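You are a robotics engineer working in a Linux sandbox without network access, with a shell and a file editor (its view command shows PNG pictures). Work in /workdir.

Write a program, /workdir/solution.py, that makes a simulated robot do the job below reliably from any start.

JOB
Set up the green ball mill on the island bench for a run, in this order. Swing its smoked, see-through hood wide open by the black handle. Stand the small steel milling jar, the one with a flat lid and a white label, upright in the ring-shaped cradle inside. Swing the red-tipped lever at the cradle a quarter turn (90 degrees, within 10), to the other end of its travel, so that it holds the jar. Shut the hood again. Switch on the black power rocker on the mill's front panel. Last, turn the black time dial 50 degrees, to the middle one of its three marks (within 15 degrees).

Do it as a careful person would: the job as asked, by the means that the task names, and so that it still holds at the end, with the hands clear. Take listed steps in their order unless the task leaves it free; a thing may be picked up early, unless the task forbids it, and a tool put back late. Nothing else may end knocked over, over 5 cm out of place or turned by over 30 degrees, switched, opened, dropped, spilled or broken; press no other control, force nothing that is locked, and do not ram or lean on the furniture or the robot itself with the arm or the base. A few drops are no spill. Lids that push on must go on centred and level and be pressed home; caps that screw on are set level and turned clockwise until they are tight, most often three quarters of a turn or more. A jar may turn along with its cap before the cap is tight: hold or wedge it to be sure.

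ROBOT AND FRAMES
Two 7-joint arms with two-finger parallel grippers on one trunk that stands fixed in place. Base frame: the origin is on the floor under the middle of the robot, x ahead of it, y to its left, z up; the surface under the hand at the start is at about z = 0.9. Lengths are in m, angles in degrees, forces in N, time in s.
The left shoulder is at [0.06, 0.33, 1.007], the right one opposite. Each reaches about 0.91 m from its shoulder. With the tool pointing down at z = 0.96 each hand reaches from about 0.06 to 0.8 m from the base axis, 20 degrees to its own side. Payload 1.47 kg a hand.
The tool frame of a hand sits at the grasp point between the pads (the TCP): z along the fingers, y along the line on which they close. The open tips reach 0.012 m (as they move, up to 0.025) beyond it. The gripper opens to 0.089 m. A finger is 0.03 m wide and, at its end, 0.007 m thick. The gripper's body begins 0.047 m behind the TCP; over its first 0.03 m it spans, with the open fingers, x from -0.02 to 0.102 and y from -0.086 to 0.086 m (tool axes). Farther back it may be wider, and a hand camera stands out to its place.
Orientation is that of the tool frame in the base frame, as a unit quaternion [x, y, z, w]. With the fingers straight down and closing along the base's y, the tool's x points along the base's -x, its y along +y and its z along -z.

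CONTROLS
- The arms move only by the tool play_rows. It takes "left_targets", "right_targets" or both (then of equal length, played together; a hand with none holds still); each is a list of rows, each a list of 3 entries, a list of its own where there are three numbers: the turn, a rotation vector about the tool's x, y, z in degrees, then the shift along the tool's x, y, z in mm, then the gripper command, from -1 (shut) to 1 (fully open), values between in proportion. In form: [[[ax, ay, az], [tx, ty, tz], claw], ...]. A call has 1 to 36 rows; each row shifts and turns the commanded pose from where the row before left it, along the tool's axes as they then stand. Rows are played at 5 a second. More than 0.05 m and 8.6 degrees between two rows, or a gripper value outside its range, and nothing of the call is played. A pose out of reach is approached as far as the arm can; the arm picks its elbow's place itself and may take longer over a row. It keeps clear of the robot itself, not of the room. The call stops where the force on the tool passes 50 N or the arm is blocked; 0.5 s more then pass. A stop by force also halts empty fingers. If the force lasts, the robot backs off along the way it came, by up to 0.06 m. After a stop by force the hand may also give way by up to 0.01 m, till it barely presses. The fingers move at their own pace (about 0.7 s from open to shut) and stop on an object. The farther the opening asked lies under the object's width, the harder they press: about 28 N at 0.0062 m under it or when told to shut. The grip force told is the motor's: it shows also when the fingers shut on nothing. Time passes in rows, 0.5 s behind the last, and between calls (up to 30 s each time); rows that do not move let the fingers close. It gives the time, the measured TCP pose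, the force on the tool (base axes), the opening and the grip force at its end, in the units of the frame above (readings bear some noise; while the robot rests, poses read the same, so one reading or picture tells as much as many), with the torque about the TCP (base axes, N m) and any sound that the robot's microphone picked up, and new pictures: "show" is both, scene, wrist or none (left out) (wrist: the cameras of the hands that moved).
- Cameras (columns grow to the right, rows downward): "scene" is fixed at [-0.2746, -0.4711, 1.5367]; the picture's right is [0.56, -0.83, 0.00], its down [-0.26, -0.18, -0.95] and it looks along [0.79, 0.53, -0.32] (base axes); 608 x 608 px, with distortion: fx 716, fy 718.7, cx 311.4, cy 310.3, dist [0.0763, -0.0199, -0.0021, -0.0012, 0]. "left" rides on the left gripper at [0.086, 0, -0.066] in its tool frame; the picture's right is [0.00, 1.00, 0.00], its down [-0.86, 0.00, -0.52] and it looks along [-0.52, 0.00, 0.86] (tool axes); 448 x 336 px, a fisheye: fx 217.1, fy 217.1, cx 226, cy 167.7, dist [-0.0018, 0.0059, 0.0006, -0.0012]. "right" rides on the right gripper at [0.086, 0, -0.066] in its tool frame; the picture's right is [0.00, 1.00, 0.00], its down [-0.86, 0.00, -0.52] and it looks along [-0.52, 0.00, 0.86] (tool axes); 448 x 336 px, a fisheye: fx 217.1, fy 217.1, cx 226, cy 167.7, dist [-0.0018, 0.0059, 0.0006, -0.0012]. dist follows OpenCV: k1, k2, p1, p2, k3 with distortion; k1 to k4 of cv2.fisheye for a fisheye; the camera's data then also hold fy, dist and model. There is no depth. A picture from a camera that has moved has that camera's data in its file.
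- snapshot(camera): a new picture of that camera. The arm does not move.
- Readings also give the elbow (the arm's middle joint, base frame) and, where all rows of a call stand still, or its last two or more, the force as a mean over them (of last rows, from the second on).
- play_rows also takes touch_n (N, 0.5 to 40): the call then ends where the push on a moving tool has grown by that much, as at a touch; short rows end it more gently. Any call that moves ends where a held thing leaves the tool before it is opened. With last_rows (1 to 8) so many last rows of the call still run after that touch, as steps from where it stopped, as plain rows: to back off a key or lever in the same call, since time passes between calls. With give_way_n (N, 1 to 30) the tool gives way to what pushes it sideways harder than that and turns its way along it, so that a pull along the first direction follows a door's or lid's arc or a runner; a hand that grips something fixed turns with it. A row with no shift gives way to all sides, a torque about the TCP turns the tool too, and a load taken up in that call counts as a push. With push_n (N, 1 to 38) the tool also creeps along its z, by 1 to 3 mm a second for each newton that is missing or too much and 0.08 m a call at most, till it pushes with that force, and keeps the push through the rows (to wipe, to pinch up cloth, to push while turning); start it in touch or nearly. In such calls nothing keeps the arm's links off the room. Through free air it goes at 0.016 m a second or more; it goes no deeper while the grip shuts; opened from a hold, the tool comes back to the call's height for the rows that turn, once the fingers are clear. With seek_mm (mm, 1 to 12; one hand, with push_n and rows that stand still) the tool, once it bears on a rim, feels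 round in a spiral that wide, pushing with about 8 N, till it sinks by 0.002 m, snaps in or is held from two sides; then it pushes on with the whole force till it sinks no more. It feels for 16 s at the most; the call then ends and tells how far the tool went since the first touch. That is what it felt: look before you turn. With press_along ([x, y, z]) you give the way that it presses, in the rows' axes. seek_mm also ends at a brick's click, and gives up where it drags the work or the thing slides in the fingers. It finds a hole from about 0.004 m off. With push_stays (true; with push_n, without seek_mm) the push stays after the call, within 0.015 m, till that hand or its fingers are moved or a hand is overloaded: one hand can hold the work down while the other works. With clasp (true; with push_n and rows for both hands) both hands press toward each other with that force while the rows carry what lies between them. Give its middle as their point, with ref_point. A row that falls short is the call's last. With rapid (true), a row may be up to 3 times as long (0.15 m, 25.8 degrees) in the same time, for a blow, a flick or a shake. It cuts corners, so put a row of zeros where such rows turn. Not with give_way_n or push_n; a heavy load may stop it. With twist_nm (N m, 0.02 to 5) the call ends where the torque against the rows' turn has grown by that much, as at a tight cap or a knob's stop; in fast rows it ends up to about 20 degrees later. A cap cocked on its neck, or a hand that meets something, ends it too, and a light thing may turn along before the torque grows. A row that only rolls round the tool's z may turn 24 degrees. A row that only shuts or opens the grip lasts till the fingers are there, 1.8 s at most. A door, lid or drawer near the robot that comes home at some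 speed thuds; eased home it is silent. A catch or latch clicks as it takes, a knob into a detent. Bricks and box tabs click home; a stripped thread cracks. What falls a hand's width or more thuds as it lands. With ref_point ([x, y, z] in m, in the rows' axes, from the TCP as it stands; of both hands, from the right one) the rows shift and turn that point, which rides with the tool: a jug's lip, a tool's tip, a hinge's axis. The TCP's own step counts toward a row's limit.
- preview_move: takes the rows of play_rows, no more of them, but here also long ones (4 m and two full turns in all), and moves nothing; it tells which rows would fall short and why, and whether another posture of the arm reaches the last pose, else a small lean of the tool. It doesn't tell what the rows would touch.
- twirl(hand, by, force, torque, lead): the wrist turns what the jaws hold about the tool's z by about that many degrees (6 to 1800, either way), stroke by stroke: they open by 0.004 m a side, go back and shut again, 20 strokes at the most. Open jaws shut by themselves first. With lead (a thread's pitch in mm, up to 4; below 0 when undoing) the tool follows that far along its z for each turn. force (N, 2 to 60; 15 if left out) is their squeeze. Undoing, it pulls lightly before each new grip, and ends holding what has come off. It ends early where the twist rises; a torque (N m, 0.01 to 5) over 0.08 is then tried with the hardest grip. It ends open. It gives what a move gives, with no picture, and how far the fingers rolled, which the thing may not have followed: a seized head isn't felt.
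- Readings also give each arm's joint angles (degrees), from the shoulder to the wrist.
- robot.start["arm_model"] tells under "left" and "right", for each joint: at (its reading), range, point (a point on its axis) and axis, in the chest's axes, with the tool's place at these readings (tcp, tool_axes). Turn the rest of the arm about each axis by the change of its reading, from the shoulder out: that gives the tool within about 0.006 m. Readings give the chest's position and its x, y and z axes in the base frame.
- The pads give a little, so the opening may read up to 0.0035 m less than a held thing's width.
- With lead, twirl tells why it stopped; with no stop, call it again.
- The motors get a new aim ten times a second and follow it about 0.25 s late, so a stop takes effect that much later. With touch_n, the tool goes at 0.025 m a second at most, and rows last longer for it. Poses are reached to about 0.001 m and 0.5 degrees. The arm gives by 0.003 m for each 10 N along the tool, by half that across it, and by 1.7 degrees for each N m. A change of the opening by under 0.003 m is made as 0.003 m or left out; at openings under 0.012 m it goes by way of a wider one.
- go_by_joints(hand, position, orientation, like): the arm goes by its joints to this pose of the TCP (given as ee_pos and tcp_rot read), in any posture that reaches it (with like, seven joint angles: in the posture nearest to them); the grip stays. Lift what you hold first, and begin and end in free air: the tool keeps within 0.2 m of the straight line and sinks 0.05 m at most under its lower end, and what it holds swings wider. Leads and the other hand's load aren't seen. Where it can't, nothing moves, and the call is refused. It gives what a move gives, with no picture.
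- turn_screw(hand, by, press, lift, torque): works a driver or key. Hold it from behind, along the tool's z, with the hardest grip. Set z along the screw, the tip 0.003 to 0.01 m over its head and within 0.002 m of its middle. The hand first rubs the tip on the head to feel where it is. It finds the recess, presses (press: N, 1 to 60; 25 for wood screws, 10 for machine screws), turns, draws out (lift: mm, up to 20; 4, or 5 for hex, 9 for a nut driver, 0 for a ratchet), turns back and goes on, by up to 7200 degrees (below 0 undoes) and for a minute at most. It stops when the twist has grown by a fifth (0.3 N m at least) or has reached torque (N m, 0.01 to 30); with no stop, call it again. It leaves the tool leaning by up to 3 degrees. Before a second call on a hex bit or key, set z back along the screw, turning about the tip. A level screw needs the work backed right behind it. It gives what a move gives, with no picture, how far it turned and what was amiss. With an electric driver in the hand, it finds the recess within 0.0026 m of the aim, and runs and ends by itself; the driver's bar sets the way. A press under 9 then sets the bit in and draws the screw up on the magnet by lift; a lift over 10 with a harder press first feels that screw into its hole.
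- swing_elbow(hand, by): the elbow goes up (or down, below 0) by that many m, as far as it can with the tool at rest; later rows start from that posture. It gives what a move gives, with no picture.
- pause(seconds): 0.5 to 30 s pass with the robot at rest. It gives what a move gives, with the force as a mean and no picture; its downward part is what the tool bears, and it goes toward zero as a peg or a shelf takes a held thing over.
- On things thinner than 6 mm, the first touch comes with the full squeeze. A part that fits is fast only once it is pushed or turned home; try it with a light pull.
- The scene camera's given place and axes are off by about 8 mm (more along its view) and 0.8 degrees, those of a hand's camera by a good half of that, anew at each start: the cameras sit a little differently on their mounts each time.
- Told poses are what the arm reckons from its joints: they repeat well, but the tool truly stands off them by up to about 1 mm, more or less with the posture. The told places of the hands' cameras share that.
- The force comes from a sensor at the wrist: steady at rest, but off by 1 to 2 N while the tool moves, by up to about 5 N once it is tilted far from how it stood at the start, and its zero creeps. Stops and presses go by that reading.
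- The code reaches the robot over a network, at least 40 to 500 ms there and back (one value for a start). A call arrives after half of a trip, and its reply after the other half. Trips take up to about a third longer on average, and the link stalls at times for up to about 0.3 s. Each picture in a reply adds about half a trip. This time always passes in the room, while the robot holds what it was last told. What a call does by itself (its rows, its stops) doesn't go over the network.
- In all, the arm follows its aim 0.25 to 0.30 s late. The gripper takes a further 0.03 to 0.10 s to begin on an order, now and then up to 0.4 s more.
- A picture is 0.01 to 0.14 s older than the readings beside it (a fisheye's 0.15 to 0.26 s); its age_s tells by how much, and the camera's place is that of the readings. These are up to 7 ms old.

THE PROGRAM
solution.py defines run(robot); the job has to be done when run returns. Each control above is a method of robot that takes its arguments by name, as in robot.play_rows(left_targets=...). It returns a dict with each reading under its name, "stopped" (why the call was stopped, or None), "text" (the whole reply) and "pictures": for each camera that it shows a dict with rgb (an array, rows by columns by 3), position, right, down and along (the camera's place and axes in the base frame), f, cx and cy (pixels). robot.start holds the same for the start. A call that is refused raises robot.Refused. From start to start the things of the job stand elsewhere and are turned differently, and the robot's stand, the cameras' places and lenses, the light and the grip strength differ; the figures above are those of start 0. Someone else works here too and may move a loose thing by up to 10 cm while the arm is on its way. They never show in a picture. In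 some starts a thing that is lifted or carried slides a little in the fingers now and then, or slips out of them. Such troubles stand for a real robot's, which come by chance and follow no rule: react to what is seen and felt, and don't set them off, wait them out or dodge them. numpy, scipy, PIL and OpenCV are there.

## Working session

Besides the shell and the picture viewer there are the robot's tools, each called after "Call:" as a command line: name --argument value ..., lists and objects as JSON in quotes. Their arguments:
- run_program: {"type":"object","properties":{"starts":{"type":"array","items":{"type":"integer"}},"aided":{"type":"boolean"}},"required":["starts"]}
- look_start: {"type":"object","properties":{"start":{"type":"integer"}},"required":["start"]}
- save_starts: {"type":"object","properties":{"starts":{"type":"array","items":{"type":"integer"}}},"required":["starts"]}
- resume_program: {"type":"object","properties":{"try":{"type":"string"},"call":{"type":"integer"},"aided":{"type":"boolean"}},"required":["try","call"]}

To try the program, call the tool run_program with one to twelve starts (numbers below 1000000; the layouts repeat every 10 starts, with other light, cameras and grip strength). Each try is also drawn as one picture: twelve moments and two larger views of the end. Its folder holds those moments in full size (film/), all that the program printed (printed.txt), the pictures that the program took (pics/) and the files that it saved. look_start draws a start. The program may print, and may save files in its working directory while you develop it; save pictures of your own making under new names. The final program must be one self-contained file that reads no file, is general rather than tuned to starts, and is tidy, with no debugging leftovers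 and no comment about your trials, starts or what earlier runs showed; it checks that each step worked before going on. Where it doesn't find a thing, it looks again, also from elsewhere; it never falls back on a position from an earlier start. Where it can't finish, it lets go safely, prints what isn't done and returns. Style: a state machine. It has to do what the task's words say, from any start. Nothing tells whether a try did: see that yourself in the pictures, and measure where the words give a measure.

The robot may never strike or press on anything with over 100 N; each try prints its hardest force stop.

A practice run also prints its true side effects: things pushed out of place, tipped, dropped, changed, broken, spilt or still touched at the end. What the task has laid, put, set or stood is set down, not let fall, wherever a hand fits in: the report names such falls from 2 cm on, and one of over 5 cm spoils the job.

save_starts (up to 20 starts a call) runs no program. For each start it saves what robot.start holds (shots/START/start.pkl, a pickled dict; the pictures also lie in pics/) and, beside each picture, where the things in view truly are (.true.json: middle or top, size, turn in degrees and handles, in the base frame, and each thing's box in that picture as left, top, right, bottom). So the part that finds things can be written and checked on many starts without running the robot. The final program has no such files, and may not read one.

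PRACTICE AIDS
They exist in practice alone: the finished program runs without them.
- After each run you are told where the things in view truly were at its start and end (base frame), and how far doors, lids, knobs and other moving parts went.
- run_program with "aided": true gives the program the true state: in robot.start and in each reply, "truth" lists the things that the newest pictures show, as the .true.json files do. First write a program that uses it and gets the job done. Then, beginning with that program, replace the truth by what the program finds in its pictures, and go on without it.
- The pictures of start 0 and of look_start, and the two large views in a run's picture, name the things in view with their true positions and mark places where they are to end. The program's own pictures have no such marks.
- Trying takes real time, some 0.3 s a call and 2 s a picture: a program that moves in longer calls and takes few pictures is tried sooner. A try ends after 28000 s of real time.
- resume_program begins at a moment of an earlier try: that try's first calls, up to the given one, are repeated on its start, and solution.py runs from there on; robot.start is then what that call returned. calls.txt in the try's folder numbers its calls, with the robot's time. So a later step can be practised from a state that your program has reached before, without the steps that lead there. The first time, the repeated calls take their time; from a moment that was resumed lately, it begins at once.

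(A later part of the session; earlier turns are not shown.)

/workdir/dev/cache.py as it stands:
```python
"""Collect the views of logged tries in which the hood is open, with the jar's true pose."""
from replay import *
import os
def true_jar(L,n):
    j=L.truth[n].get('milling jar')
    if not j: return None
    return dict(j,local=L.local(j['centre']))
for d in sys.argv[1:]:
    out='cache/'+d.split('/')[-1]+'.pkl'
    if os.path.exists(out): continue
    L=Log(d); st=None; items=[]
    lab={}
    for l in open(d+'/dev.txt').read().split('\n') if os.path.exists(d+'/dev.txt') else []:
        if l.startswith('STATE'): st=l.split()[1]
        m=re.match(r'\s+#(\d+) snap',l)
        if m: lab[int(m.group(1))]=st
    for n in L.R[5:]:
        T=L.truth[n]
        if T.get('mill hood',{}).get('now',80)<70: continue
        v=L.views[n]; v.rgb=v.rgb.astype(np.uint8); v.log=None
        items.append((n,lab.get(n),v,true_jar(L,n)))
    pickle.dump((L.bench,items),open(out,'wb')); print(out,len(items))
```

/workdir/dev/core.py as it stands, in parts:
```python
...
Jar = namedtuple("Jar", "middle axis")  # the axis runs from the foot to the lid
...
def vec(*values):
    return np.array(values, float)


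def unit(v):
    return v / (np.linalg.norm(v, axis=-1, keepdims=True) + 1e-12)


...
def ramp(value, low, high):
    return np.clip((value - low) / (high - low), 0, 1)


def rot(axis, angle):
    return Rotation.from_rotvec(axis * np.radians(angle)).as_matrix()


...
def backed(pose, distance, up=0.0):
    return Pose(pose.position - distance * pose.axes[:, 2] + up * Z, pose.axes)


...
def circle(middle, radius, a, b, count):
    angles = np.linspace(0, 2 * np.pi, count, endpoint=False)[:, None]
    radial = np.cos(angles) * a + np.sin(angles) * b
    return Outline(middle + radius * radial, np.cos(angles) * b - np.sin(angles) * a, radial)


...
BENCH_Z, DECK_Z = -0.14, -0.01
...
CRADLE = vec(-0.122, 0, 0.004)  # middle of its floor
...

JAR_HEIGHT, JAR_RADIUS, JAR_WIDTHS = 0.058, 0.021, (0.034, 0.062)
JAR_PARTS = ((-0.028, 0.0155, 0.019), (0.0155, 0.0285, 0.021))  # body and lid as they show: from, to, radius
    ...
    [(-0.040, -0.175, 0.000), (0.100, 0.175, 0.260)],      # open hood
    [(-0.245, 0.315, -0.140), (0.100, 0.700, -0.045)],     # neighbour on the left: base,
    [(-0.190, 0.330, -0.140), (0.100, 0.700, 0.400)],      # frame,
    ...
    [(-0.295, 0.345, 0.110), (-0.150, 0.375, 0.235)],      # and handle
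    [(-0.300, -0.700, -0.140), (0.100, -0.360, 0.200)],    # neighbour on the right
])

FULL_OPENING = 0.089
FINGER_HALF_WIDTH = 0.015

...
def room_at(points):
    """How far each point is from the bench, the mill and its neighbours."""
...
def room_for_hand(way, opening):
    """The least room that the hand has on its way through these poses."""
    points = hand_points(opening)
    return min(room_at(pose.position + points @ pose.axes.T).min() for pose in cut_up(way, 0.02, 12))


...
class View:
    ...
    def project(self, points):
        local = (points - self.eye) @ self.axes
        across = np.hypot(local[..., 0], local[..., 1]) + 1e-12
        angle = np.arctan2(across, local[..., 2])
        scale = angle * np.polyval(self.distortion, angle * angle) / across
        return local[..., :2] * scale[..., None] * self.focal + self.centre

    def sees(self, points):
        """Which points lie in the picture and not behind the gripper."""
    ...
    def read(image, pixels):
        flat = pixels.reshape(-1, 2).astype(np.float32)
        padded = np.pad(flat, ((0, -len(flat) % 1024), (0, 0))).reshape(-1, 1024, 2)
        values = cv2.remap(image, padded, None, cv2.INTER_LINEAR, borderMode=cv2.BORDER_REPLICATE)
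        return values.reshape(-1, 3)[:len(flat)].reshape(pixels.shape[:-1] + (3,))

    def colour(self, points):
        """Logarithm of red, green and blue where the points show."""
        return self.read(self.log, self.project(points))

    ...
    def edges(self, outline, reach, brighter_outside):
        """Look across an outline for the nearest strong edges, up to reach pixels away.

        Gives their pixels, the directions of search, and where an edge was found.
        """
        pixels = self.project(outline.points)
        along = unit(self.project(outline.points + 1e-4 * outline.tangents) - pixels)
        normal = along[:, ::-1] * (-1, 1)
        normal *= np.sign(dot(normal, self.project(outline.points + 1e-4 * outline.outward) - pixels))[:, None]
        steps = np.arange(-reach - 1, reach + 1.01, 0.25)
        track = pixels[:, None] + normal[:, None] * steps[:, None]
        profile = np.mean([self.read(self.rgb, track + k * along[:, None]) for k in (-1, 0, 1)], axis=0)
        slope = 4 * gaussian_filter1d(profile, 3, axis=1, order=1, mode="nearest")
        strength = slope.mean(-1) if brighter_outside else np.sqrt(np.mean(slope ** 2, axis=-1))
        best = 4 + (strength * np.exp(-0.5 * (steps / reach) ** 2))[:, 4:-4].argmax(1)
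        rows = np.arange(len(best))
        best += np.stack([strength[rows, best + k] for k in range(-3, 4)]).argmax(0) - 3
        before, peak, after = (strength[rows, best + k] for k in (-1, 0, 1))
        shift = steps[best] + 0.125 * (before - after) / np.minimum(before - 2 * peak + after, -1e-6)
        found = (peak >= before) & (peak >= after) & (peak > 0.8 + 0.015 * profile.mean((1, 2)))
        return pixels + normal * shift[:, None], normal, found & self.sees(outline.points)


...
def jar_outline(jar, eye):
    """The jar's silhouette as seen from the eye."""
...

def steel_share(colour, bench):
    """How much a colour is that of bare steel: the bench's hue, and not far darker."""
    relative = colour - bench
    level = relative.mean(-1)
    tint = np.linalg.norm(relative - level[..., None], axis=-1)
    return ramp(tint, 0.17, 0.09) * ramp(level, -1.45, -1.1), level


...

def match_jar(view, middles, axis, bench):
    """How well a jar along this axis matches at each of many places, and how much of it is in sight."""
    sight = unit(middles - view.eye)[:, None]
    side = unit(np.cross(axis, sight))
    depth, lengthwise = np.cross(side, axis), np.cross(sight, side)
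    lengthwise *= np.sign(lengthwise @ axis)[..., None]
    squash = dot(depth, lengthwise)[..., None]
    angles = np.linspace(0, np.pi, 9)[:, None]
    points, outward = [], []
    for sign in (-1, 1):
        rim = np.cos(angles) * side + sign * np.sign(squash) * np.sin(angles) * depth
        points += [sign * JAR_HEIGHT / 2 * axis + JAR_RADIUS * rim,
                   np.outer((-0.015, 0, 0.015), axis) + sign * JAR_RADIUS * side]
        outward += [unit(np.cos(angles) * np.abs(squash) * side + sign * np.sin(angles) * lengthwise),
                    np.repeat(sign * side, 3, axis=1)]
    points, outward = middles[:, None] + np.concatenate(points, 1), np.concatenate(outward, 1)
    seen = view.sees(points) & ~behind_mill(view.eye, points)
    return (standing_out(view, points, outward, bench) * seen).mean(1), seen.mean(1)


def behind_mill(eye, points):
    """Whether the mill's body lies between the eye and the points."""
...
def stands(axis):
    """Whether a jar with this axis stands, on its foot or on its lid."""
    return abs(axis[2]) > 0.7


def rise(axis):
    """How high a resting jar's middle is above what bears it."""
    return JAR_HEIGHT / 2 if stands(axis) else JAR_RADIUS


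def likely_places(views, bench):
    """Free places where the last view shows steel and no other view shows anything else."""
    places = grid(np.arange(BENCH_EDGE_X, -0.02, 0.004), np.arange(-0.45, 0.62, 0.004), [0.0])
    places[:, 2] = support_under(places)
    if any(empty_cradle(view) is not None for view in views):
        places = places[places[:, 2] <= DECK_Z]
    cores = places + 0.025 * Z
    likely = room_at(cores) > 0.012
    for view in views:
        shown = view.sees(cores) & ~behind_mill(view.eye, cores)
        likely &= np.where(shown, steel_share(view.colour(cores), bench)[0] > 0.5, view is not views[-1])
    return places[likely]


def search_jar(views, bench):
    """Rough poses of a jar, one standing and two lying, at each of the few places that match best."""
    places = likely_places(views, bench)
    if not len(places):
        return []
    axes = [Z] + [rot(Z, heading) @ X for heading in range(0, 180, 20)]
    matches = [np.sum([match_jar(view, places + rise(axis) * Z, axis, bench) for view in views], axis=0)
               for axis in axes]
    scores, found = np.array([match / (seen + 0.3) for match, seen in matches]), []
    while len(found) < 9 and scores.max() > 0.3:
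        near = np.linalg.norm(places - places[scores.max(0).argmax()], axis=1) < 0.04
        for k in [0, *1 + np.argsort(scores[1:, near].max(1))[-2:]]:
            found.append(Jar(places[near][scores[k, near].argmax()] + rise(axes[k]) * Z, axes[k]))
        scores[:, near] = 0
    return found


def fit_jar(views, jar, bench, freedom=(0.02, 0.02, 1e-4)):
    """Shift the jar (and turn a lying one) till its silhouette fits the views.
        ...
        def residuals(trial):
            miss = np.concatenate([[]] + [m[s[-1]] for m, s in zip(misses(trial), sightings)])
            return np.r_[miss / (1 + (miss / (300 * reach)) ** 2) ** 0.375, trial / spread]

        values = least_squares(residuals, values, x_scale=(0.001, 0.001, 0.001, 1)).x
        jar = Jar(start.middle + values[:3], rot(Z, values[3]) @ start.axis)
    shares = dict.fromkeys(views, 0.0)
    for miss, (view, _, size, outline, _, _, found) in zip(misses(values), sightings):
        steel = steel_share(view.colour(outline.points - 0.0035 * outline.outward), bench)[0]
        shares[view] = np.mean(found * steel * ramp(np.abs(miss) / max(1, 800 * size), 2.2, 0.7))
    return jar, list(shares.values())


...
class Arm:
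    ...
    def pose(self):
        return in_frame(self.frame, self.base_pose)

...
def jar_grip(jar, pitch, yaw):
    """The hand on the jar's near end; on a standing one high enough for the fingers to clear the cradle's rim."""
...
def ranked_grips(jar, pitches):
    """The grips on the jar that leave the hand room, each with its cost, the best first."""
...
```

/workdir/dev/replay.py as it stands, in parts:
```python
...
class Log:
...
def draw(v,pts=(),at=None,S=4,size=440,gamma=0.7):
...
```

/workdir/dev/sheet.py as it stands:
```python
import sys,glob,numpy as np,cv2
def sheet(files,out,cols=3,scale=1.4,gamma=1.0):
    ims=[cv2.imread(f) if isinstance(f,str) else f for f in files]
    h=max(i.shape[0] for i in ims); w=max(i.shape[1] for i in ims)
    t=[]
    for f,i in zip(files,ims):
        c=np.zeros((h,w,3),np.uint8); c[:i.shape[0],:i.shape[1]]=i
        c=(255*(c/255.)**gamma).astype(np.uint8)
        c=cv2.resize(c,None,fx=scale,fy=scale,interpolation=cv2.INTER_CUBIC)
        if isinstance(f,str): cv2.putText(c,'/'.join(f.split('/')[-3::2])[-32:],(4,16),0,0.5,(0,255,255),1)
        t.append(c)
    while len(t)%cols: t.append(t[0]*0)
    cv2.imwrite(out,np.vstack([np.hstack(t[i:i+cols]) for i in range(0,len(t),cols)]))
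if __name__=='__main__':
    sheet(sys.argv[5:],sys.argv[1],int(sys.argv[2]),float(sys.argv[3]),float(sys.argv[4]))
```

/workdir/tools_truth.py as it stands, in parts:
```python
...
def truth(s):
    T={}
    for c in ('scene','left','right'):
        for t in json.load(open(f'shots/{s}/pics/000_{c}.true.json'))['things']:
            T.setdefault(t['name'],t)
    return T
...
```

View /workdir/v/press.png

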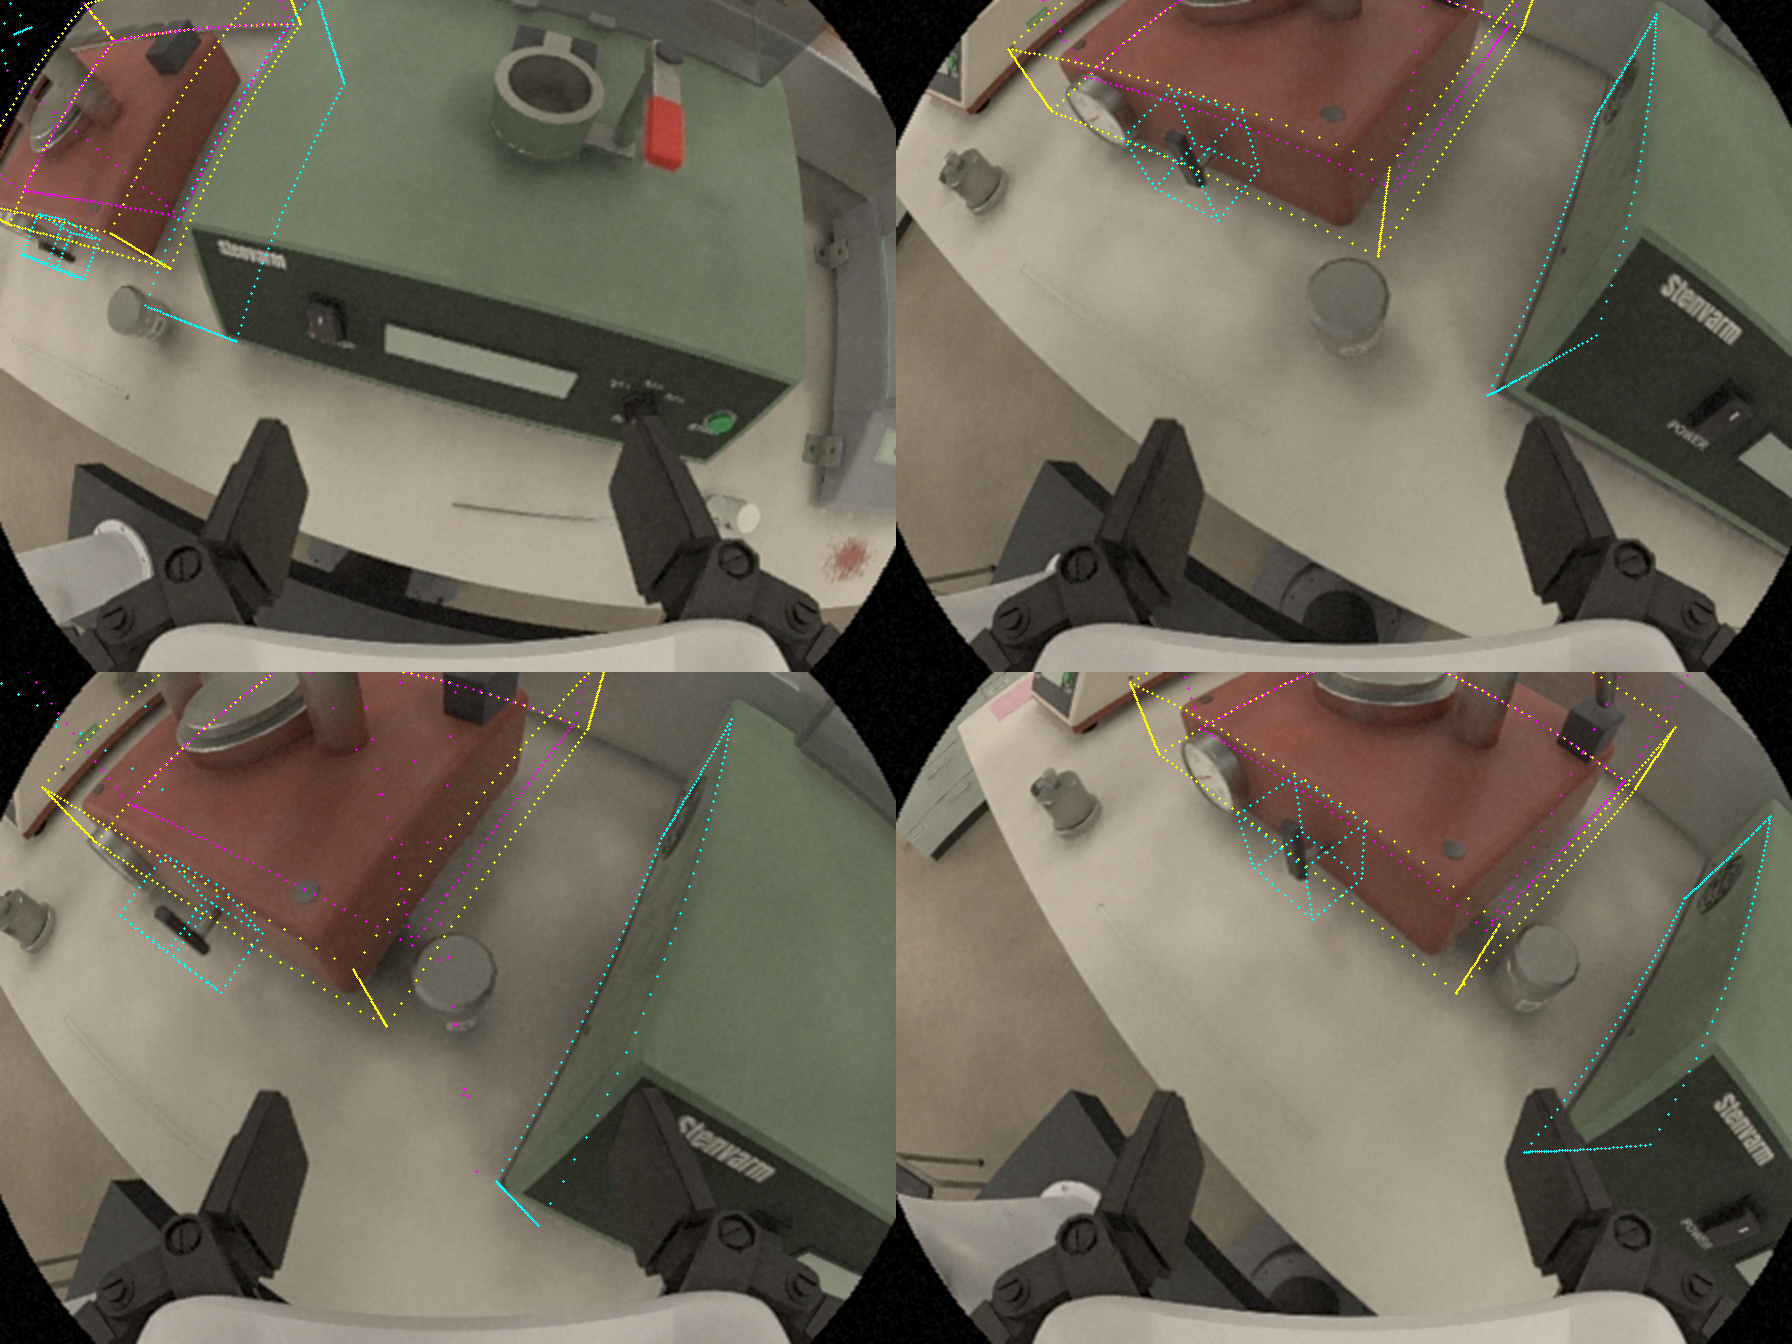

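```bash
cd /workdir && cat > dev/t17.py <<'E'
from replay import *
L=Log('runs/012_start50')
off={35:(0,0),38:(896,0),47:(0,672),44:(896,672)}
def tri(name,obs,z=None):
    def res(p):
        r=np.concatenate([L.views[n].project(p)-(vec(*px)-off[n])/2 for n,px in obs.items()])
        return r if z is None else np.r_[r,1e4*(p[2]-z)]
    f=least_squares(res,vec(-.2,.35,-.1),x_scale=.001); print(name,f.x.round(4),np.abs(f.fun).max().round(1))
tri('bottom corner',{38:(1350,224),44:(1437,953),47:(350,992),35:(152,258)},-.14)
tri('screw',{38:(1332,114),44:(1453,850),47:(306,891),35:(97,210)})
tri('top corner',{38:(1358,150),44:(1462,895),47:(322,930)})
tri('side bottom 47',{47:(440,868)},-.14); tri('side bottom 47',{47:(520,772)},-.14); tri('side bottom 38',{38:(1420,120)},-.14); tri('side bottom 35',{35:(240,85)},-.14)
tri('front bottom',{38:(1260,190)},-.14); tri('front bottom',{44:(1350,900)},-.14)
tri('column foot',{47:(340,752),44:(1478,746),38:(1340,17)})
tri('pump block',{47:(482,722),44:(1598,760),35:(170,74)})
tri('valve',{38:(1190,158),44:(1297,850),47:(182,930),35:(55,250)})
tri('gauge',{38:(1095,115),44:(1205,768)})
tri('mill top corner',{38:(1641,222),44:(1716,1045),47:(645,1060),35:(193,222)})
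tri('mill foot corner',{38:(1500,392),47:(505,1188),35:(236,342)})
tri('mill side top back',{47:(737,702),38:(1655,5)},-.01)
print(L.truth[38]['pellet press pump handle'],L.truth[38]['pellet press release valve'],L.truth[38]['pellet press ram'],L.truth[38]['mill hood'],L.truth[38].get('stirring rod'),L.truth[38].get('pellet die'),sep='\n')
E
python3 dev/t17.py; python3 - <<'E'
import cv2,glob
a=cv2.imread('/workdir/runs/012_start59/film/'+sorted(__import__('os').listdir('/workdir/runs/012_start59/film'))[5]); b=cv2.imread('/workdir/runs/012_start50/film/'+sorted(__import__('os').listdir('/workdir/runs/012_start50/film'))[4])
import numpy as np
cv2.imwrite('/workdir/v/sc.png',np.hstack([cv2.resize(x[120:600,250:608],None,fx=2,fy=2,interpolation=cv2.INTER_CUBIC) for x in (a,b)]))
E
```

```text
bottom corner [-0.2353  0.3445 -0.14  ] 2.9
screw [-0.2227  0.3604 -0.0507] 2.2
top corner [-0.2347  0.3409 -0.057 ] 3.0
side bottom 47 [-0.1281  0.3455 -0.14  ] 0.0
side bottom 47 [-0.003  0.341 -0.14 ] 0.0
side bottom 38 [-0.1138  0.3451 -0.14  ] 0.0
side bottom 35 [-0.0137  0.3425 -0.14  ] 0.0
front bottom [-0.2386  0.4158 -0.14  ] 0.0
front bottom [-0.2441  0.4161 -0.14  ] 0.0
column foot [-0.1383  0.4041 -0.0448] 0.6
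pump block [-0.0858  0.3387 -0.0342] 1.1
valve [-0.2691  0.4361 -0.0772] 0.9
gauge [-0.2277  0.6354 -0.1445] 0.8
mill top corner [-0.2308  0.2013 -0.0131] 1.7
mill foot corner [-0.2926  0.2047 -0.1296] 1.8
mill side top back [ 0.0289  0.2086 -0.01  ] 1.0
{'name': 'pellet press pump handle', 'centre': [0.519, 0.27, 1.182], 'handles': [[0.465, 0.27, 1.233]], 'moves': 'turns', 'axis': [0.0, -1.0, 0.0], 'pivot': [0.675, 0.27, 1.035], 'now': -0.0, 'shut_open': [0.0, 30.0]}
{'name': 'pellet press release valve', 'centre': [0.456, 0.35, 0.957], 'handles': [[0.453, 0.35, 0.969]], 'moves': 'turns', 'axis': [-1.0, 0.0, 0.0], 'pivot': [0.48, 0.35, 0.945], 'now': 90.0, 'shut_open': [0.0, 90.0]}
{'name': 'pellet press ram', 'centre': [0.6, 0.41, 1.016], 'moves': 'slides', 'axis': [0.0, 0.0, 1.0], 'now': -0.0, 'shut_open': [0.0, 0.012]}
{'name': 'mill hood', 'centre': [0.765, -0.09, 1.159], 'handles': [[0.738, -0.09, 1.296]], 'moves': 'turns', 'axis': [0.0, 1.0, 0.0], 'pivot': [0.722, -0.09, 1.04], 'now': 80.0, 'shut_open': [0.0, 80.0]}
{'name': 'stirring rod', 'centre': [0.34, 0.35, 0.903], 'size': [0.25, 0.007, 0.007], 'yaw': -88.0, 'tilt': 0, 'foot_top_z': [0.9, 0.907]}
{'name': 'pellet die', 'centre': [0.37, 0.6, 0.935], 'size': [0.054, 0.054, 0.07], 'yaw': -90.0, 'tilt': 0, 'foot_top_z': [0.9, 0.97]}
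```

View /workdir/v/sc.png

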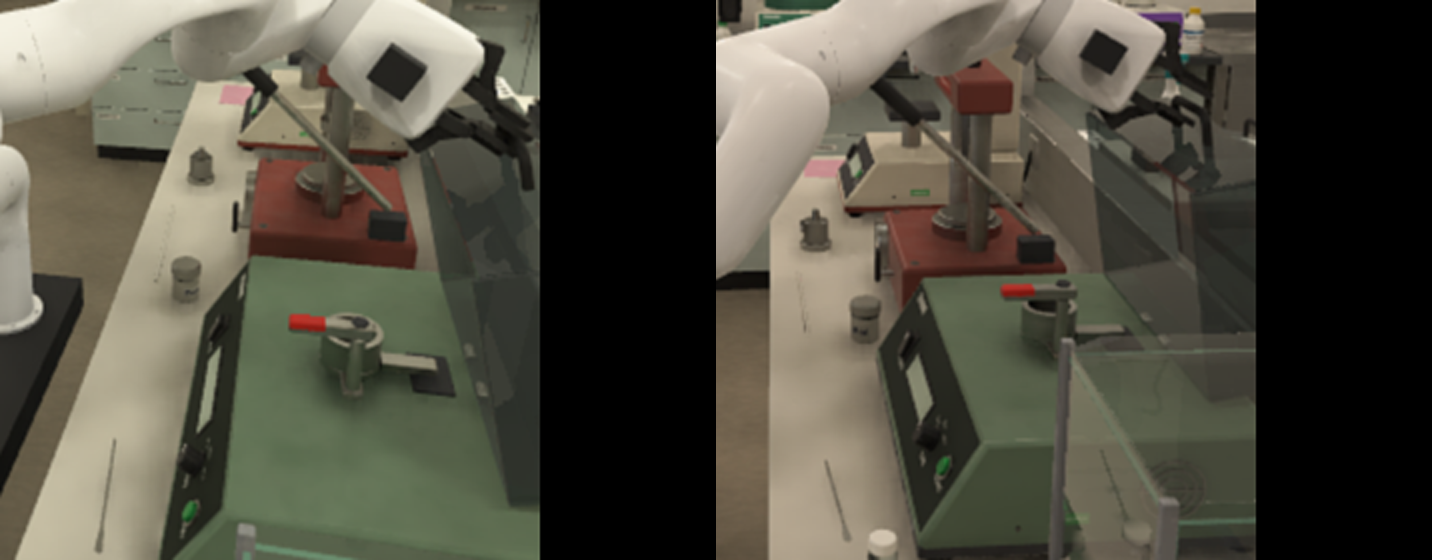

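```bash
cd /workdir && ls dev *.py; grep -l 'arm_model' dev/*.py *.py; python3 - <<'E'
import pickle,numpy as np
c=pickle.load(open('/workdir/runs/012_start59/log.pkl','rb'))
print(c[0][2]['arm_model']['right'])
for name,k,rep in c:
    if name=='preview_move': print(rep['text'][:400]); print('--')
E
```

```text
solution.py
tools_truth.py

dev:
cache.py
cam.py
core.py
core_v1.py
core_v2.py
e1.py
e2.py
e3.py
e4.py
e5.py
fit0.py
lib0.py
ov.py
replay.py
sab.py
sheet.py
t1.py
t10.py
t11.py
t12.py
t13.py
t14.py
t15.py
t16.py
t17.py
t2.py
t3.py
t4.py
t5.py
t6.py
t7.py
t8.py
t9.py
wrap.py
dev/core.py
dev/core_v1.py
dev/core_v2.py
dev/e1.py
dev/e2.py
dev/lib0.py
dev/t10.py
dev/t3.py
dev/t4.py
dev/t6.py
solution.py
{'at': [80.25, -48.04, -32.41, 97.69, -28.08, 122.24, -138.58], 'range': [[-175.0, 175.0], [-116.0, 118.0], [-175.0, 175.0], [-3.0, 181.0], [-175.0, 175.0], [-95.0, 178.0], [-175.0, 175.0]], 'point': [[0.06, -0.33, 0.0], [0.06, -0.33, 0.0], [0.0231, -0.5447, 0.1959], [0.0558, -0.5203, 0.2289], [0.2701, -0.3802, 0.4692], [0.2701, -0.3802, 0.4692], [0.3271, -0.33, 0.3721]], 'axis': [[0.0, 0.0, 1.0], [-0.9856, 0.1694, 0.0], [-0.1259, -0.7329, 0.6686], [-0.7714, 0.4961, 0.3985], [0.635, 0.5594, 0.5328], [-0.6611, 0.7503, 0.0003], [-0.0008, -0.0003, -1.0]], 'slides': [False, False, False, False, False, False, False], 'tcp': [0.327, -0.33, 0.2223], 'tool_axes': [[-1.0, 0.0005, 0.0008], [0.0005, 1.0, -0.0003], [-0.0008, -0.0003, -1.0]]}
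every row is in reach
--
every row is in reach
--
every row is in reach
--
every row is in reach
--
every row is in reach
--
every row is in reach
--
every row is in reach
--
every row is in reach
--
every row is in reach
--
right hand would fall short: row 6, 7, 8, 9 (row 6: joint 7 at its end (1 is at the shoulder); short by 0.002 m and 4.0 degrees; another posture of the arm reaches the last pose)
--
every row is in reach
--
```

```bash
cd /workdir && python3 - <<'E'
import re
s=open('dev/core.py').read()
a=s.index("    [(-0.245, 0.315, -0.140)"); b=s.index("    [(-0.300, -0.700, -0.140)")
s=s[:a]+"""    [(-0.242, 0.340, -0.140), (0.100, 0.700, -0.050)],     # press on the left: base,
    [(-0.190, 0.385, -0.140), (0.100, 0.700, 0.400)],      # frame,
    [(-0.278, 0.425, -0.130), (-0.240, 0.590, -0.055)],    # valve and gauge,
    [(-0.140, 0.340, -0.050), (0.100, 0.380, 0.090)],      # and the pump's slanting rod
    [(-0.220, 0.345, 0.060), (-0.130, 0.375, 0.170)],
    [(-0.295, 0.345, 0.130), (-0.200, 0.375, 0.235)],
"""+s[b:]
s=s.replace("# neighbour on the right","# balance on the right")
open('dev/core.py','w').write(s)
E
cat > dev/ik.py <<'E'
from replay import *
M=pickle.load(open('/workdir/runs/012_start59/log.pkl','rb'))[0][2]['arm_model']['right']
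PT,AX=np.array(M['point']),unit(np.array(M['axis'])); TA=np.array(M['tool_axes']).T; CH=vec(0,0,1.007)
def fk(q):
    p=vec(*M['tcp']); R=TA
    for i in range(6,-1,-1):
        r=rot(AX[i],q[i]-M['at'][i]); p=PT[i]+r@(p-PT[i]); R=r@R
    return p+CH,R
# wrist centre in the tool frame lies on a circle about the tool's z
W=(PT[5]-M['tcp'])@TA; RAD=np.hypot(*W[:2])
def near_reach(pose,P):
    """cheap test: can the wrist centre be brought within the arm's length?"""
    s=(vec(.06,-.33,1.007)-P-pose.position)@pose.axes
    return np.hypot(np.hypot(*s[:2])-RAD,s[2]-W[2])
if __name__=='__main__':
    print(W,RAD)
    best=max(np.linalg.norm(PT[3]+rot(AX[3],a)@(PT[5]-PT[3])-PT[0]) for a in np.arange(-100,84)); print(best)
E
python3 dev/ik.py
cat > dev/t18.py <<'E'
from ik import *
import multiprocessing as mp
P=vec(*eval(sys.argv[1]),1.04); pitches=eval(sys.argv[2])
def cell(xy):
    j=Jar(vec(*xy,BENCH_Z+JAR_HEIGHT/2),Z)
    if room_at(j.middle[None]+vec(0,0,0.02))[0]<0.032: return '#'
    for p in pitches:
        g=[g for c,g in ranked_grips(j,(p,)) if near_reach(backed(jar_grip(j,g.pitch,g.yaw),-0.01),P)<0.635]
        if g: return str(p//10)
    return '.'
ys=np.arange(0.48,0.19,-0.01); 
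with mp.Pool(2) as pool:
    for x in np.arange(-0.17,-0.345,-0.015):
        print(f'{x:.3f}',' '.join(pool.map(cell,[(x,y) for y in ys])))
print('      ',' '.join(str(int(round(y*100))%10) for y in ys))
E
time python3 dev/t18.py '(.772,-.09)' '(60,52,45,35,25)'
```

```text
[ 0.0571 -0.0503 -0.2468] 0.0760763080269199
0.6488377141206286
-0.170 # # # # # # # # # # # # # # # # # # . . . . . . # # # # #
-0.185 # # # # # # # # # # # # # # # # # # . . . . . . # # # # #
-0.200 # # # # # # # # # # # # # # # # # # . . . . . . # # # # #
-0.215 # # # # # # # # # # # # # # # # # # . . . 3 . . # # # # #
-0.230 # # # # # # # # # # # # # # # # # # . 2 4 6 3 . # # # # #
-0.245 # # # # # # # # # # # # # # # # # # 4 6 6 6 6 . # # # # #
-0.260 # # # # # # # # # # # # # # # # # # 6 6 6 6 6 . # # # # #
-0.275 # # # # # # # # # 2 4 4 4 4 5 5 6 6 6 6 6 6 6 6 # # # # #
-0.290 # # # # # # # # # 6 5 5 5 5 5 5 6 6 6 6 6 6 6 6 # # # # #
-0.305 # # # # # # # # # 6 6 6 5 5 5 6 6 6 6 6 6 6 6 6 # # # # #
-0.320 5 5 6 6 6 6 6 6 6 6 6 6 6 6 6 6 6 6 6 6 6 6 6 6 # # # # #
-0.335 6 6 6 6 6 6 6 6 6 6 6 6 6 6 6 6 6 6 6 6 6 6 6 6 6 6 6 6 6
       8 7 6 5 4 3 2 1 0 9 8 7 6 5 4 3 2 1 0 9 8 7 6 5 4 3 2 1 0
real	0m6.528s
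user	0m11.184s
sys	0m0.089s
```

```bash
cd /workdir && cat > dev/t19.py <<'E'
from ik import *
import multiprocessing as mp
P=vec(*eval(sys.argv[1]),1.04)
def cell(xy):
    j=Jar(vec(*xy,BENCH_Z+JAR_HEIGHT/2),Z); best=(-1,)
    for p in range(15,86,10):
        for yaw in range(-60,121,5):
            pose=jar_grip(j,p,yaw)
            if near_reach(backed(pose,-0.01),P)>0.64: continue
            r=room_for_hand([pose],0.058)
            if r>best[0]: r=room_for_hand([backed(pose,0.05,0.02),backed(pose,.03),pose],0.058); best=max(best,(r,p,yaw))
    return f'{best[0]*1000:3.0f}/{best[1]}/{best[2]:<4d}'
ys=np.arange(0.31,0.235,-0.01); 
with mp.Pool(2) as pool:
    for x in np.arange(-0.18,-0.275,-0.015):
        print(f'{x:.3f}',' '.join(pool.map(cell,[(x,y) for y in ys])))
print('      ','       '.join(f'{y:.2f} ' for y in ys))
E
python3 dev/t19.py '(.772,-.09)'; python3 dev/t19.py '(.722,-.09)'
```

```text
-0.180  -8/25/25    -3/45/15     0/65/10     1/65/0     -4/55/-15   -4/15/-15   -5/45/-30   -8/15/-30 
-0.195  -8/15/20    -1/15/15     0/65/10     1/65/-5    -3/45/-10   -3/15/-15   -0/45/-35   -7/15/-30 
-0.210  -6/55/55     1/15/15     4/15/5      3/25/-5     3/15/-10    2/35/-15    1/25/-25    2/85/90  
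-0.225  -1/55/60     2/15/15     6/35/5      8/15/-5    10/25/-10    6/35/-20    4/85/110    2/85/90  
-0.240   5/55/35     4/75/110   11/15/0     14/35/-5    15/15/-15   13/15/-25    4/85/100    4/85/100 
-0.255  13/45/25    12/75/110   14/15/0     19/25/-10   20/25/-20   14/15/-35    5/15/-40    4/85/95  
-0.270  23/25/15    23/25/15    19/85/100   24/25/-5    22/25/-30   15/15/-40    8/15/-40    6/45/-50 
       0.31        0.30        0.29        0.28        0.27        0.26        0.25        0.24 
-0.180  -8/25/25    -3/45/15     0/65/10     1/65/0     -4/55/-15   -4/15/-15   -1/45/-40    2/85/90  
-0.195  -8/15/20    -1/15/15     0/65/10     1/65/-5    -0/85/105   -3/15/-15   -0/45/-35    2/85/90  
-0.210  -6/55/55     1/15/15     4/15/5      3/25/-5     3/15/-10    4/85/115    1/25/-25    2/85/90  
-0.225  -1/55/60     2/15/15     7/85/120    8/15/-5    10/25/-10    6/35/-20    4/85/110    2/85/90  
-0.240   5/55/35     6/85/115   11/15/0     14/35/-5    15/15/-15   13/15/-25    4/85/100    4/85/100 
-0.255  13/45/25    14/85/105   18/85/110   19/25/-10   20/25/-20   14/15/-35    5/15/-40    4/85/95  
-0.270  23/25/15    23/25/15    19/85/100   24/25/-5    22/25/-30   15/15/-40   10/15/-45    9/45/-55 
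       0.31        0.30        0.29        0.28        0.27        0.26        0.25        0.24 
```

```bash
cd /workdir && grep -n 'press on the left' dev/core.py && python3 dev/cache.py runs/012* && cat > dev/t20.py <<'E'
from replay import *
ims=[]
for d,ax in (('012_start52',vec(-.79,-.61,0)),('012_start55',vec(-.93,-.36,0))):
    bench,it=pickle.load(open(f'cache/{d}.pkl','rb'))
    for n,st,v,j in it:
        if st!='PICS': continue
        o=jar_outline(Jar(j['local'],unit(ax)),v.eye)
        if v.sees(j['local'][None])[0] and len(ims)<12: ims.append(draw(v,[o.points[::2]],j['local'],size=300))
while len(ims)%4: ims.append(ims[0]*0)
cv2.imwrite('v/lying.png',np.vstack([np.hstack(ims[i:i+4]) for i in range(0,len(ims),4)]))
E
python3 dev/t20.py
```

```text
135:    [(-0.242, 0.340, -0.140), (0.100, 0.700, -0.050)],     # press on the left: base,
cache/012_start50.pkl 16
cache/012_start52.pkl 14
cache/012_start53.pkl 7
cache/012_start55.pkl 13
cache/012_start59.pkl 6
```

View /workdir/v/lying.png

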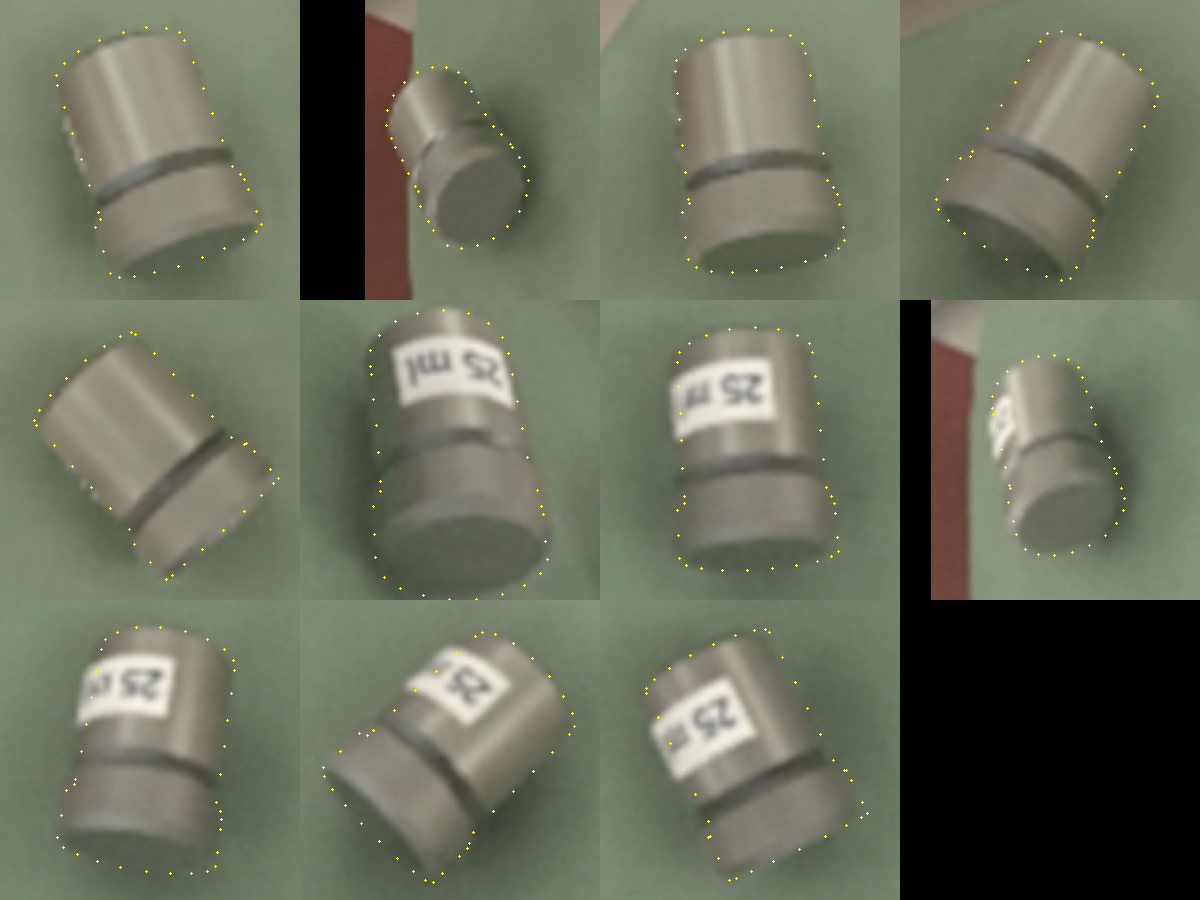

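```bash
cd /workdir && python3 - <<'E'
s=open('dev/core.py').read()
def sub(a,b,new):
    global s
    i=s.index(a); j=s.index(b,i); s=s[:i]+new+s[j:]
def rep(a,b):
    global s
    assert s.count(a)==1,(s.count(a),a); s=s.replace(a,b)
sub("def steel_share(","def match_jar(",'''def steel_look(colour, bench):
    """Whether a colour may be steel's, which mirrors the mill's paint; how green it is, and how bright."""
    relative = colour - bench
    level = relative.mean(-1)
    tint = relative - level[..., None]
    green = tint @ PAINT_TINT / (PAINT_TINT @ PAINT_TINT)
    other_tint = np.linalg.norm(tint - green.clip(0, 1)[..., None] * PAINT_TINT, axis=-1)
    return ramp(other_tint, 0.17, 0.09) * ramp(level, -1.45, -1.1), green, level


def grey_top(view, middles, axis, bench):
    """Whether the top of a jar at these places would be grey, as steel is where it mirrors the ceiling."""
    spots = (JAR_HEIGHT / 2 * Z + circle(0, 0.012, X, Y, 5).points if stands(axis)
             else (JAR_RADIUS - 0.002) * Z + np.outer(np.linspace(-0.02, 0.02, 5), axis))
    steel, green, _ = steel_look(view.colour(middles[..., None, :] + spots), bench)
    return (steel * ramp(green, 0.75, 0.4)).mean(-1)


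def standing_out(view, points, outward, bench):
    """For points of a supposed silhouette: is there steel inside and something else outside?"""
    inside, outside = (steel_look(view.colour(points + k * outward), bench) for k in (-0.0035, 0.0035))
    return inside[0] * np.max([1 - outside[0], ramp(outside[1] - inside[1], 0.25, 0.6),
                               ramp(outside[2] - inside[2], 0.03, 0.16)], axis=0)


''')
rep("    return (standing_out(view, points, outward, bench) * seen).mean(1), seen.mean(1)",
    "    match = (standing_out(view, points, outward, bench) * seen).mean(1)\n    return match * grey_top(view, middles, axis, bench), seen.mean(1)")
sub("    cores = places + 0.025 * Z","def search_jar(",'''    cores = places + 0.025 * Z
    likely = room_at(cores) > 0.012
    for view in views:
        shown = view.sees(cores) & ~behind_mill(view.eye, cores)
        grey = np.maximum(*(grey_top(view, places + rise(axis) * Z, axis, bench) for axis in (X, Z)))
        likely &= np.where(shown, grey > 0.4, view is not views[-1])
    return places[likely]


''')
rep('"""Free places where the last view shows steel and no other view shows anything else."""','"""Free places that the last view shows, and where no view rules out a jar by its colour."""')
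rep("        steel = steel_share(view.colour(outline.points - 0.0035 * outline.outward), bench)[0]\n        shares[view] = np.mean(found * steel * ramp(np.abs(miss) / max(1, 800 * size), 2.2, 0.7))",
    "        steel = steel_look(view.colour(outline.points - 0.0035 * outline.outward), bench)[0]\n        agrees = found * steel * ramp(np.abs(miss) / max(1, 800 * size), 2.2, 0.7)\n        shares[view] = agrees.mean() * ramp(grey_top(view, jar.middle, jar.axis, bench), 0.1, 0.6)")
rep("JAR_HEIGHT, JAR_RADIUS, JAR_WIDTHS =","PAINT_TINT = vec(-0.081, 0.095, -0.014)  # of the mill's green against the bench, in log red, green and blue\n\nJAR_HEIGHT, JAR_RADIUS, JAR_WIDTHS =")
rep("""        profile = np.mean([self.read(self.rgb, track + k * along[:, None]) for k in (-1, 0, 1)], axis=0)
""","""        lines = np.array([self.read(self.rgb, track + k * along[:, None]) for k in (-1, 0, 1)])
        profile = lines.mean(0)
""")
rep("""        return pixels + normal * shift[:, None], normal, found & self.sees(outline.points)""",
"""        askew = np.sqrt(np.mean(gaussian_filter1d(lines[2] - lines[0], 3, axis=1)[rows, best] ** 2, axis=-1)) / 2
        found &= askew < ASKEW[0] * peak + ASKEW[1]
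        return pixels + normal * shift[:, None], normal, found & self.sees(outline.points)""")
rep("FULL_OPENING = 0.089\n","ASKEW=[0.4,0.5]\nFULL_OPENING = 0.089\n")
open('dev/core.py','w').write(s)
E
cat > dev/t21.py <<'E'
"""single-view scores of the true jar and of the best false one"""
from replay import *
import multiprocessing as mp, os
def load(f):
    bench,it=pickle.load(open(f,'rb'))
    for n,st,v,j in it:
        v.rgb=v.rgb.astype(np.float32); v.log=cv2.GaussianBlur(np.log(v.rgb+8),(0,0),0.9)
    return bench,it
def one(f):
    bench,it=load(f); out=[]; seen=[]
    for n,st,v,j in it:
        if v.opening<0.085: continue
        t=j['local'] if j else vec(9,9,9)
        if np.linalg.norm(t-CRADLE-0.029*Z)<0.01: continue
        key=np.r_[v.eye,t]
        if any(np.abs(key-k).max()<0.01 for k in seen): continue
        seen.append(key)
        t0=time.process_time()
        fits=[fit_jar([v],Jar(jar.middle,s*jar.axis),bench) for jar in search_jar([v],bench) for s in (1,-1)]
        fits.sort(key=lambda f:-f[1][0])
        good=[f for f in fits if np.linalg.norm(f[0].middle-t)<0.009]
        bad=[f for f in fits if np.linalg.norm(f[0].middle-t)>0.05]
        vis=bool(v.sees(t+vec(0,0,.02)) and not behind_mill(v.eye,t[None])[0])
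        out.append((os.path.basename(f)[:-4],n,t,np.linalg.norm(t-v.eye),vis,j and j['tilt'],good[0] if good else None,bad[0] if bad else None,fits[0] if fits else None,time.process_time()-t0))
    return out
if __name__=='__main__':
    if len(sys.argv)>1: core.ASKEW[:]=eval(sys.argv[1])
    with mp.Pool(2) as p: R=sum(p.map(one,sorted(glob.glob('cache/*.pkl'))),[])
    G=[r for r in R if r[4] and r[3]<0.5]
    g=np.array([r[6][1][0] if r[6] else 0 for r in G]); b=np.array([r[7][1][0] if r[7] else 0 for r in R])
    print(len(G),'true',np.percentile(g,[0,5,10,25,50,90]).round(2),len(R),'false',np.percentile(b,[50,75,90,95,100]).round(2),'cpu',np.mean([r[9] for r in R]).round(2))
    for r in G:
        if not r[6] or r[6][1][0]<0.62 or r[8] is not r[6]: print(r[0],r[1],r[2].round(3),f'd{r[3]:.2f} tilt',r[5],'good',round(r[6][1][0],2) if r[6] else None,'best',r[8] and (r[8][0].middle.round(3),r[8][0].axis.round(1),round(r[8][1][0],2)))
    for r in sorted(R,key=lambda r:-(r[7][1][0] if r[7] else 0))[:8]: print('false',r[0],r[1],r[7][0].middle.round(3),r[7][0].axis.round(1),round(r[7][1][0],2))
E
time python3 dev/t21.py
```

```text
93 true [0.   0.44 0.51 0.71 0.82 0.91] 141 false [0.46 0.52 0.59 0.62 0.74] cpu 1.92
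010_start32 35 [-0.34   0.152 -0.111] d0.35 tilt 0 good 0.44 best (array([-0.338,  0.153, -0.119]), array([-0.4,  0.9,  0. ]), np.float64(0.44))
010_start37 35 [-0.315  0.142 -0.111] d0.34 tilt 0 good 0.53 best (array([-0.317,  0.14 , -0.111]), array([0., 0., 1.]), np.float64(0.53))
010_start38 38 [-0.318 -0.026 -0.111] d0.25 tilt 0 good None best (array([-0.332, -0.127, -0.119]), array([-1., -0.,  0.]), np.float64(0.41))
011_start40 95 [-0.143  0.1    0.019] d0.34 tilt 0 good 0.56 best (array([-0.143,  0.094,  0.019]), array([0., 0., 1.]), np.float64(0.56))
011_start40 101 [-0.143  0.1    0.019] d0.25 tilt 0 good 0.61 best (array([-0.145,  0.102,  0.019]), array([0., 0., 1.]), np.float64(0.61))
012_start50 44 [-0.211  0.287 -0.111] d0.29 tilt 0 good None best (array([-0.233,  0.32 , -0.119]), array([-1., -0.,  0.]), np.float64(0.4))
012_start50 47 [-0.211  0.287 -0.111] d0.24 tilt 0 good 0.6 best (array([-0.211,  0.286, -0.111]), array([0., 0., 1.]), np.float64(0.6))
012_start52 66 [-0.168  0.143  0.011] d0.24 tilt 87 good 0.51 best (array([-0.172,  0.141,  0.011]), array([0.7, 0.8, 0. ]), np.float64(0.51))
012_start52 69 [-0.168  0.143  0.011] d0.36 tilt 87 good 0.53 best (array([-0.169,  0.139,  0.011]), array([-0.7, -0.7,  0. ]), np.float64(0.53))
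012_start52 72 [-0.168  0.143  0.011] d0.24 tilt 87 good 0.51 best (array([-0.17 ,  0.143,  0.011]), array([-0.7, -0.7,  0. ]), np.float64(0.51))
012_start52 75 [-0.168  0.143  0.011] d0.24 tilt 87 good 0.5 best (array([-0.168,  0.14 ,  0.019]), array([0., 0., 1.]), np.float64(0.5))
012_start52 78 [-0.168  0.143  0.011] d0.24 tilt 87 good 0.44 best (array([-0.165,  0.149,  0.019]), array([ 0.,  0., -1.]), np.float64(0.51))
012_start55 58 [-0.165  0.119  0.01 ] d0.23 tilt 87 good 0.62 best (array([-0.166,  0.121,  0.011]), array([-0.9, -0.4,  0. ]), np.float64(0.62))
012_start55 64 [-0.165  0.119  0.01 ] d0.24 tilt 87 good 0.47 best (array([-0.166,  0.121,  0.011]), array([-1. , -0.3,  0. ]), np.float64(0.47))
012_start55 67 [-0.165  0.119  0.01 ] d0.34 tilt 87 good 0.38 best (array([-0.168,  0.117,  0.011]), array([0.9, 0.4, 0. ]), np.float64(0.38))
012_start55 70 [-0.165  0.119  0.01 ] d0.23 tilt 87 good 0.44 best (array([-0.164,  0.119,  0.019]), array([ 0.,  0., -1.]), np.float64(0.44))
012_start55 73 [-0.165  0.119  0.01 ] d0.23 tilt 87 good 0.51 best (array([-0.167,  0.118,  0.011]), array([0.9, 0.4, 0. ]), np.float64(0.51))
012_start55 76 [-0.165  0.119  0.01 ] d0.24 tilt 87 good 0.47 best (array([-0.165,  0.122,  0.011]), array([-0.9, -0.4,  0. ]), np.float64(0.47))
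false 011_start44 38 [-0.252  0.311 -0.119] [0.8 0.5 0. ] 0.74
false 011_start40 120 [-0.247  0.307 -0.119] [0.8 0.6 0. ] 0.69
false 011_start40 70 [-0.312 -0.138 -0.119] [-0.1 -1.   0. ] 0.69
false 011_start41 98 [-0.247  0.307 -0.119] [0.8 0.6 0. ] 0.68
false 011_start42 38 [-0.186  0.301 -0.119] [ 1. -0.  0.] 0.65
false 011_start40 193 [-0.097 -0.338 -0.119] [1. 0. 0.] 0.64
false 011_start41 70 [-0.358 -0.325 -0.111] [ 0.  0. -1.] 0.62
false 011_start41 79 [-0.248  0.312 -0.119] [0.7 0.7 0. ] 0.62
real	2m25.353s
user	4m19.804s
sys	0m12.000s
```

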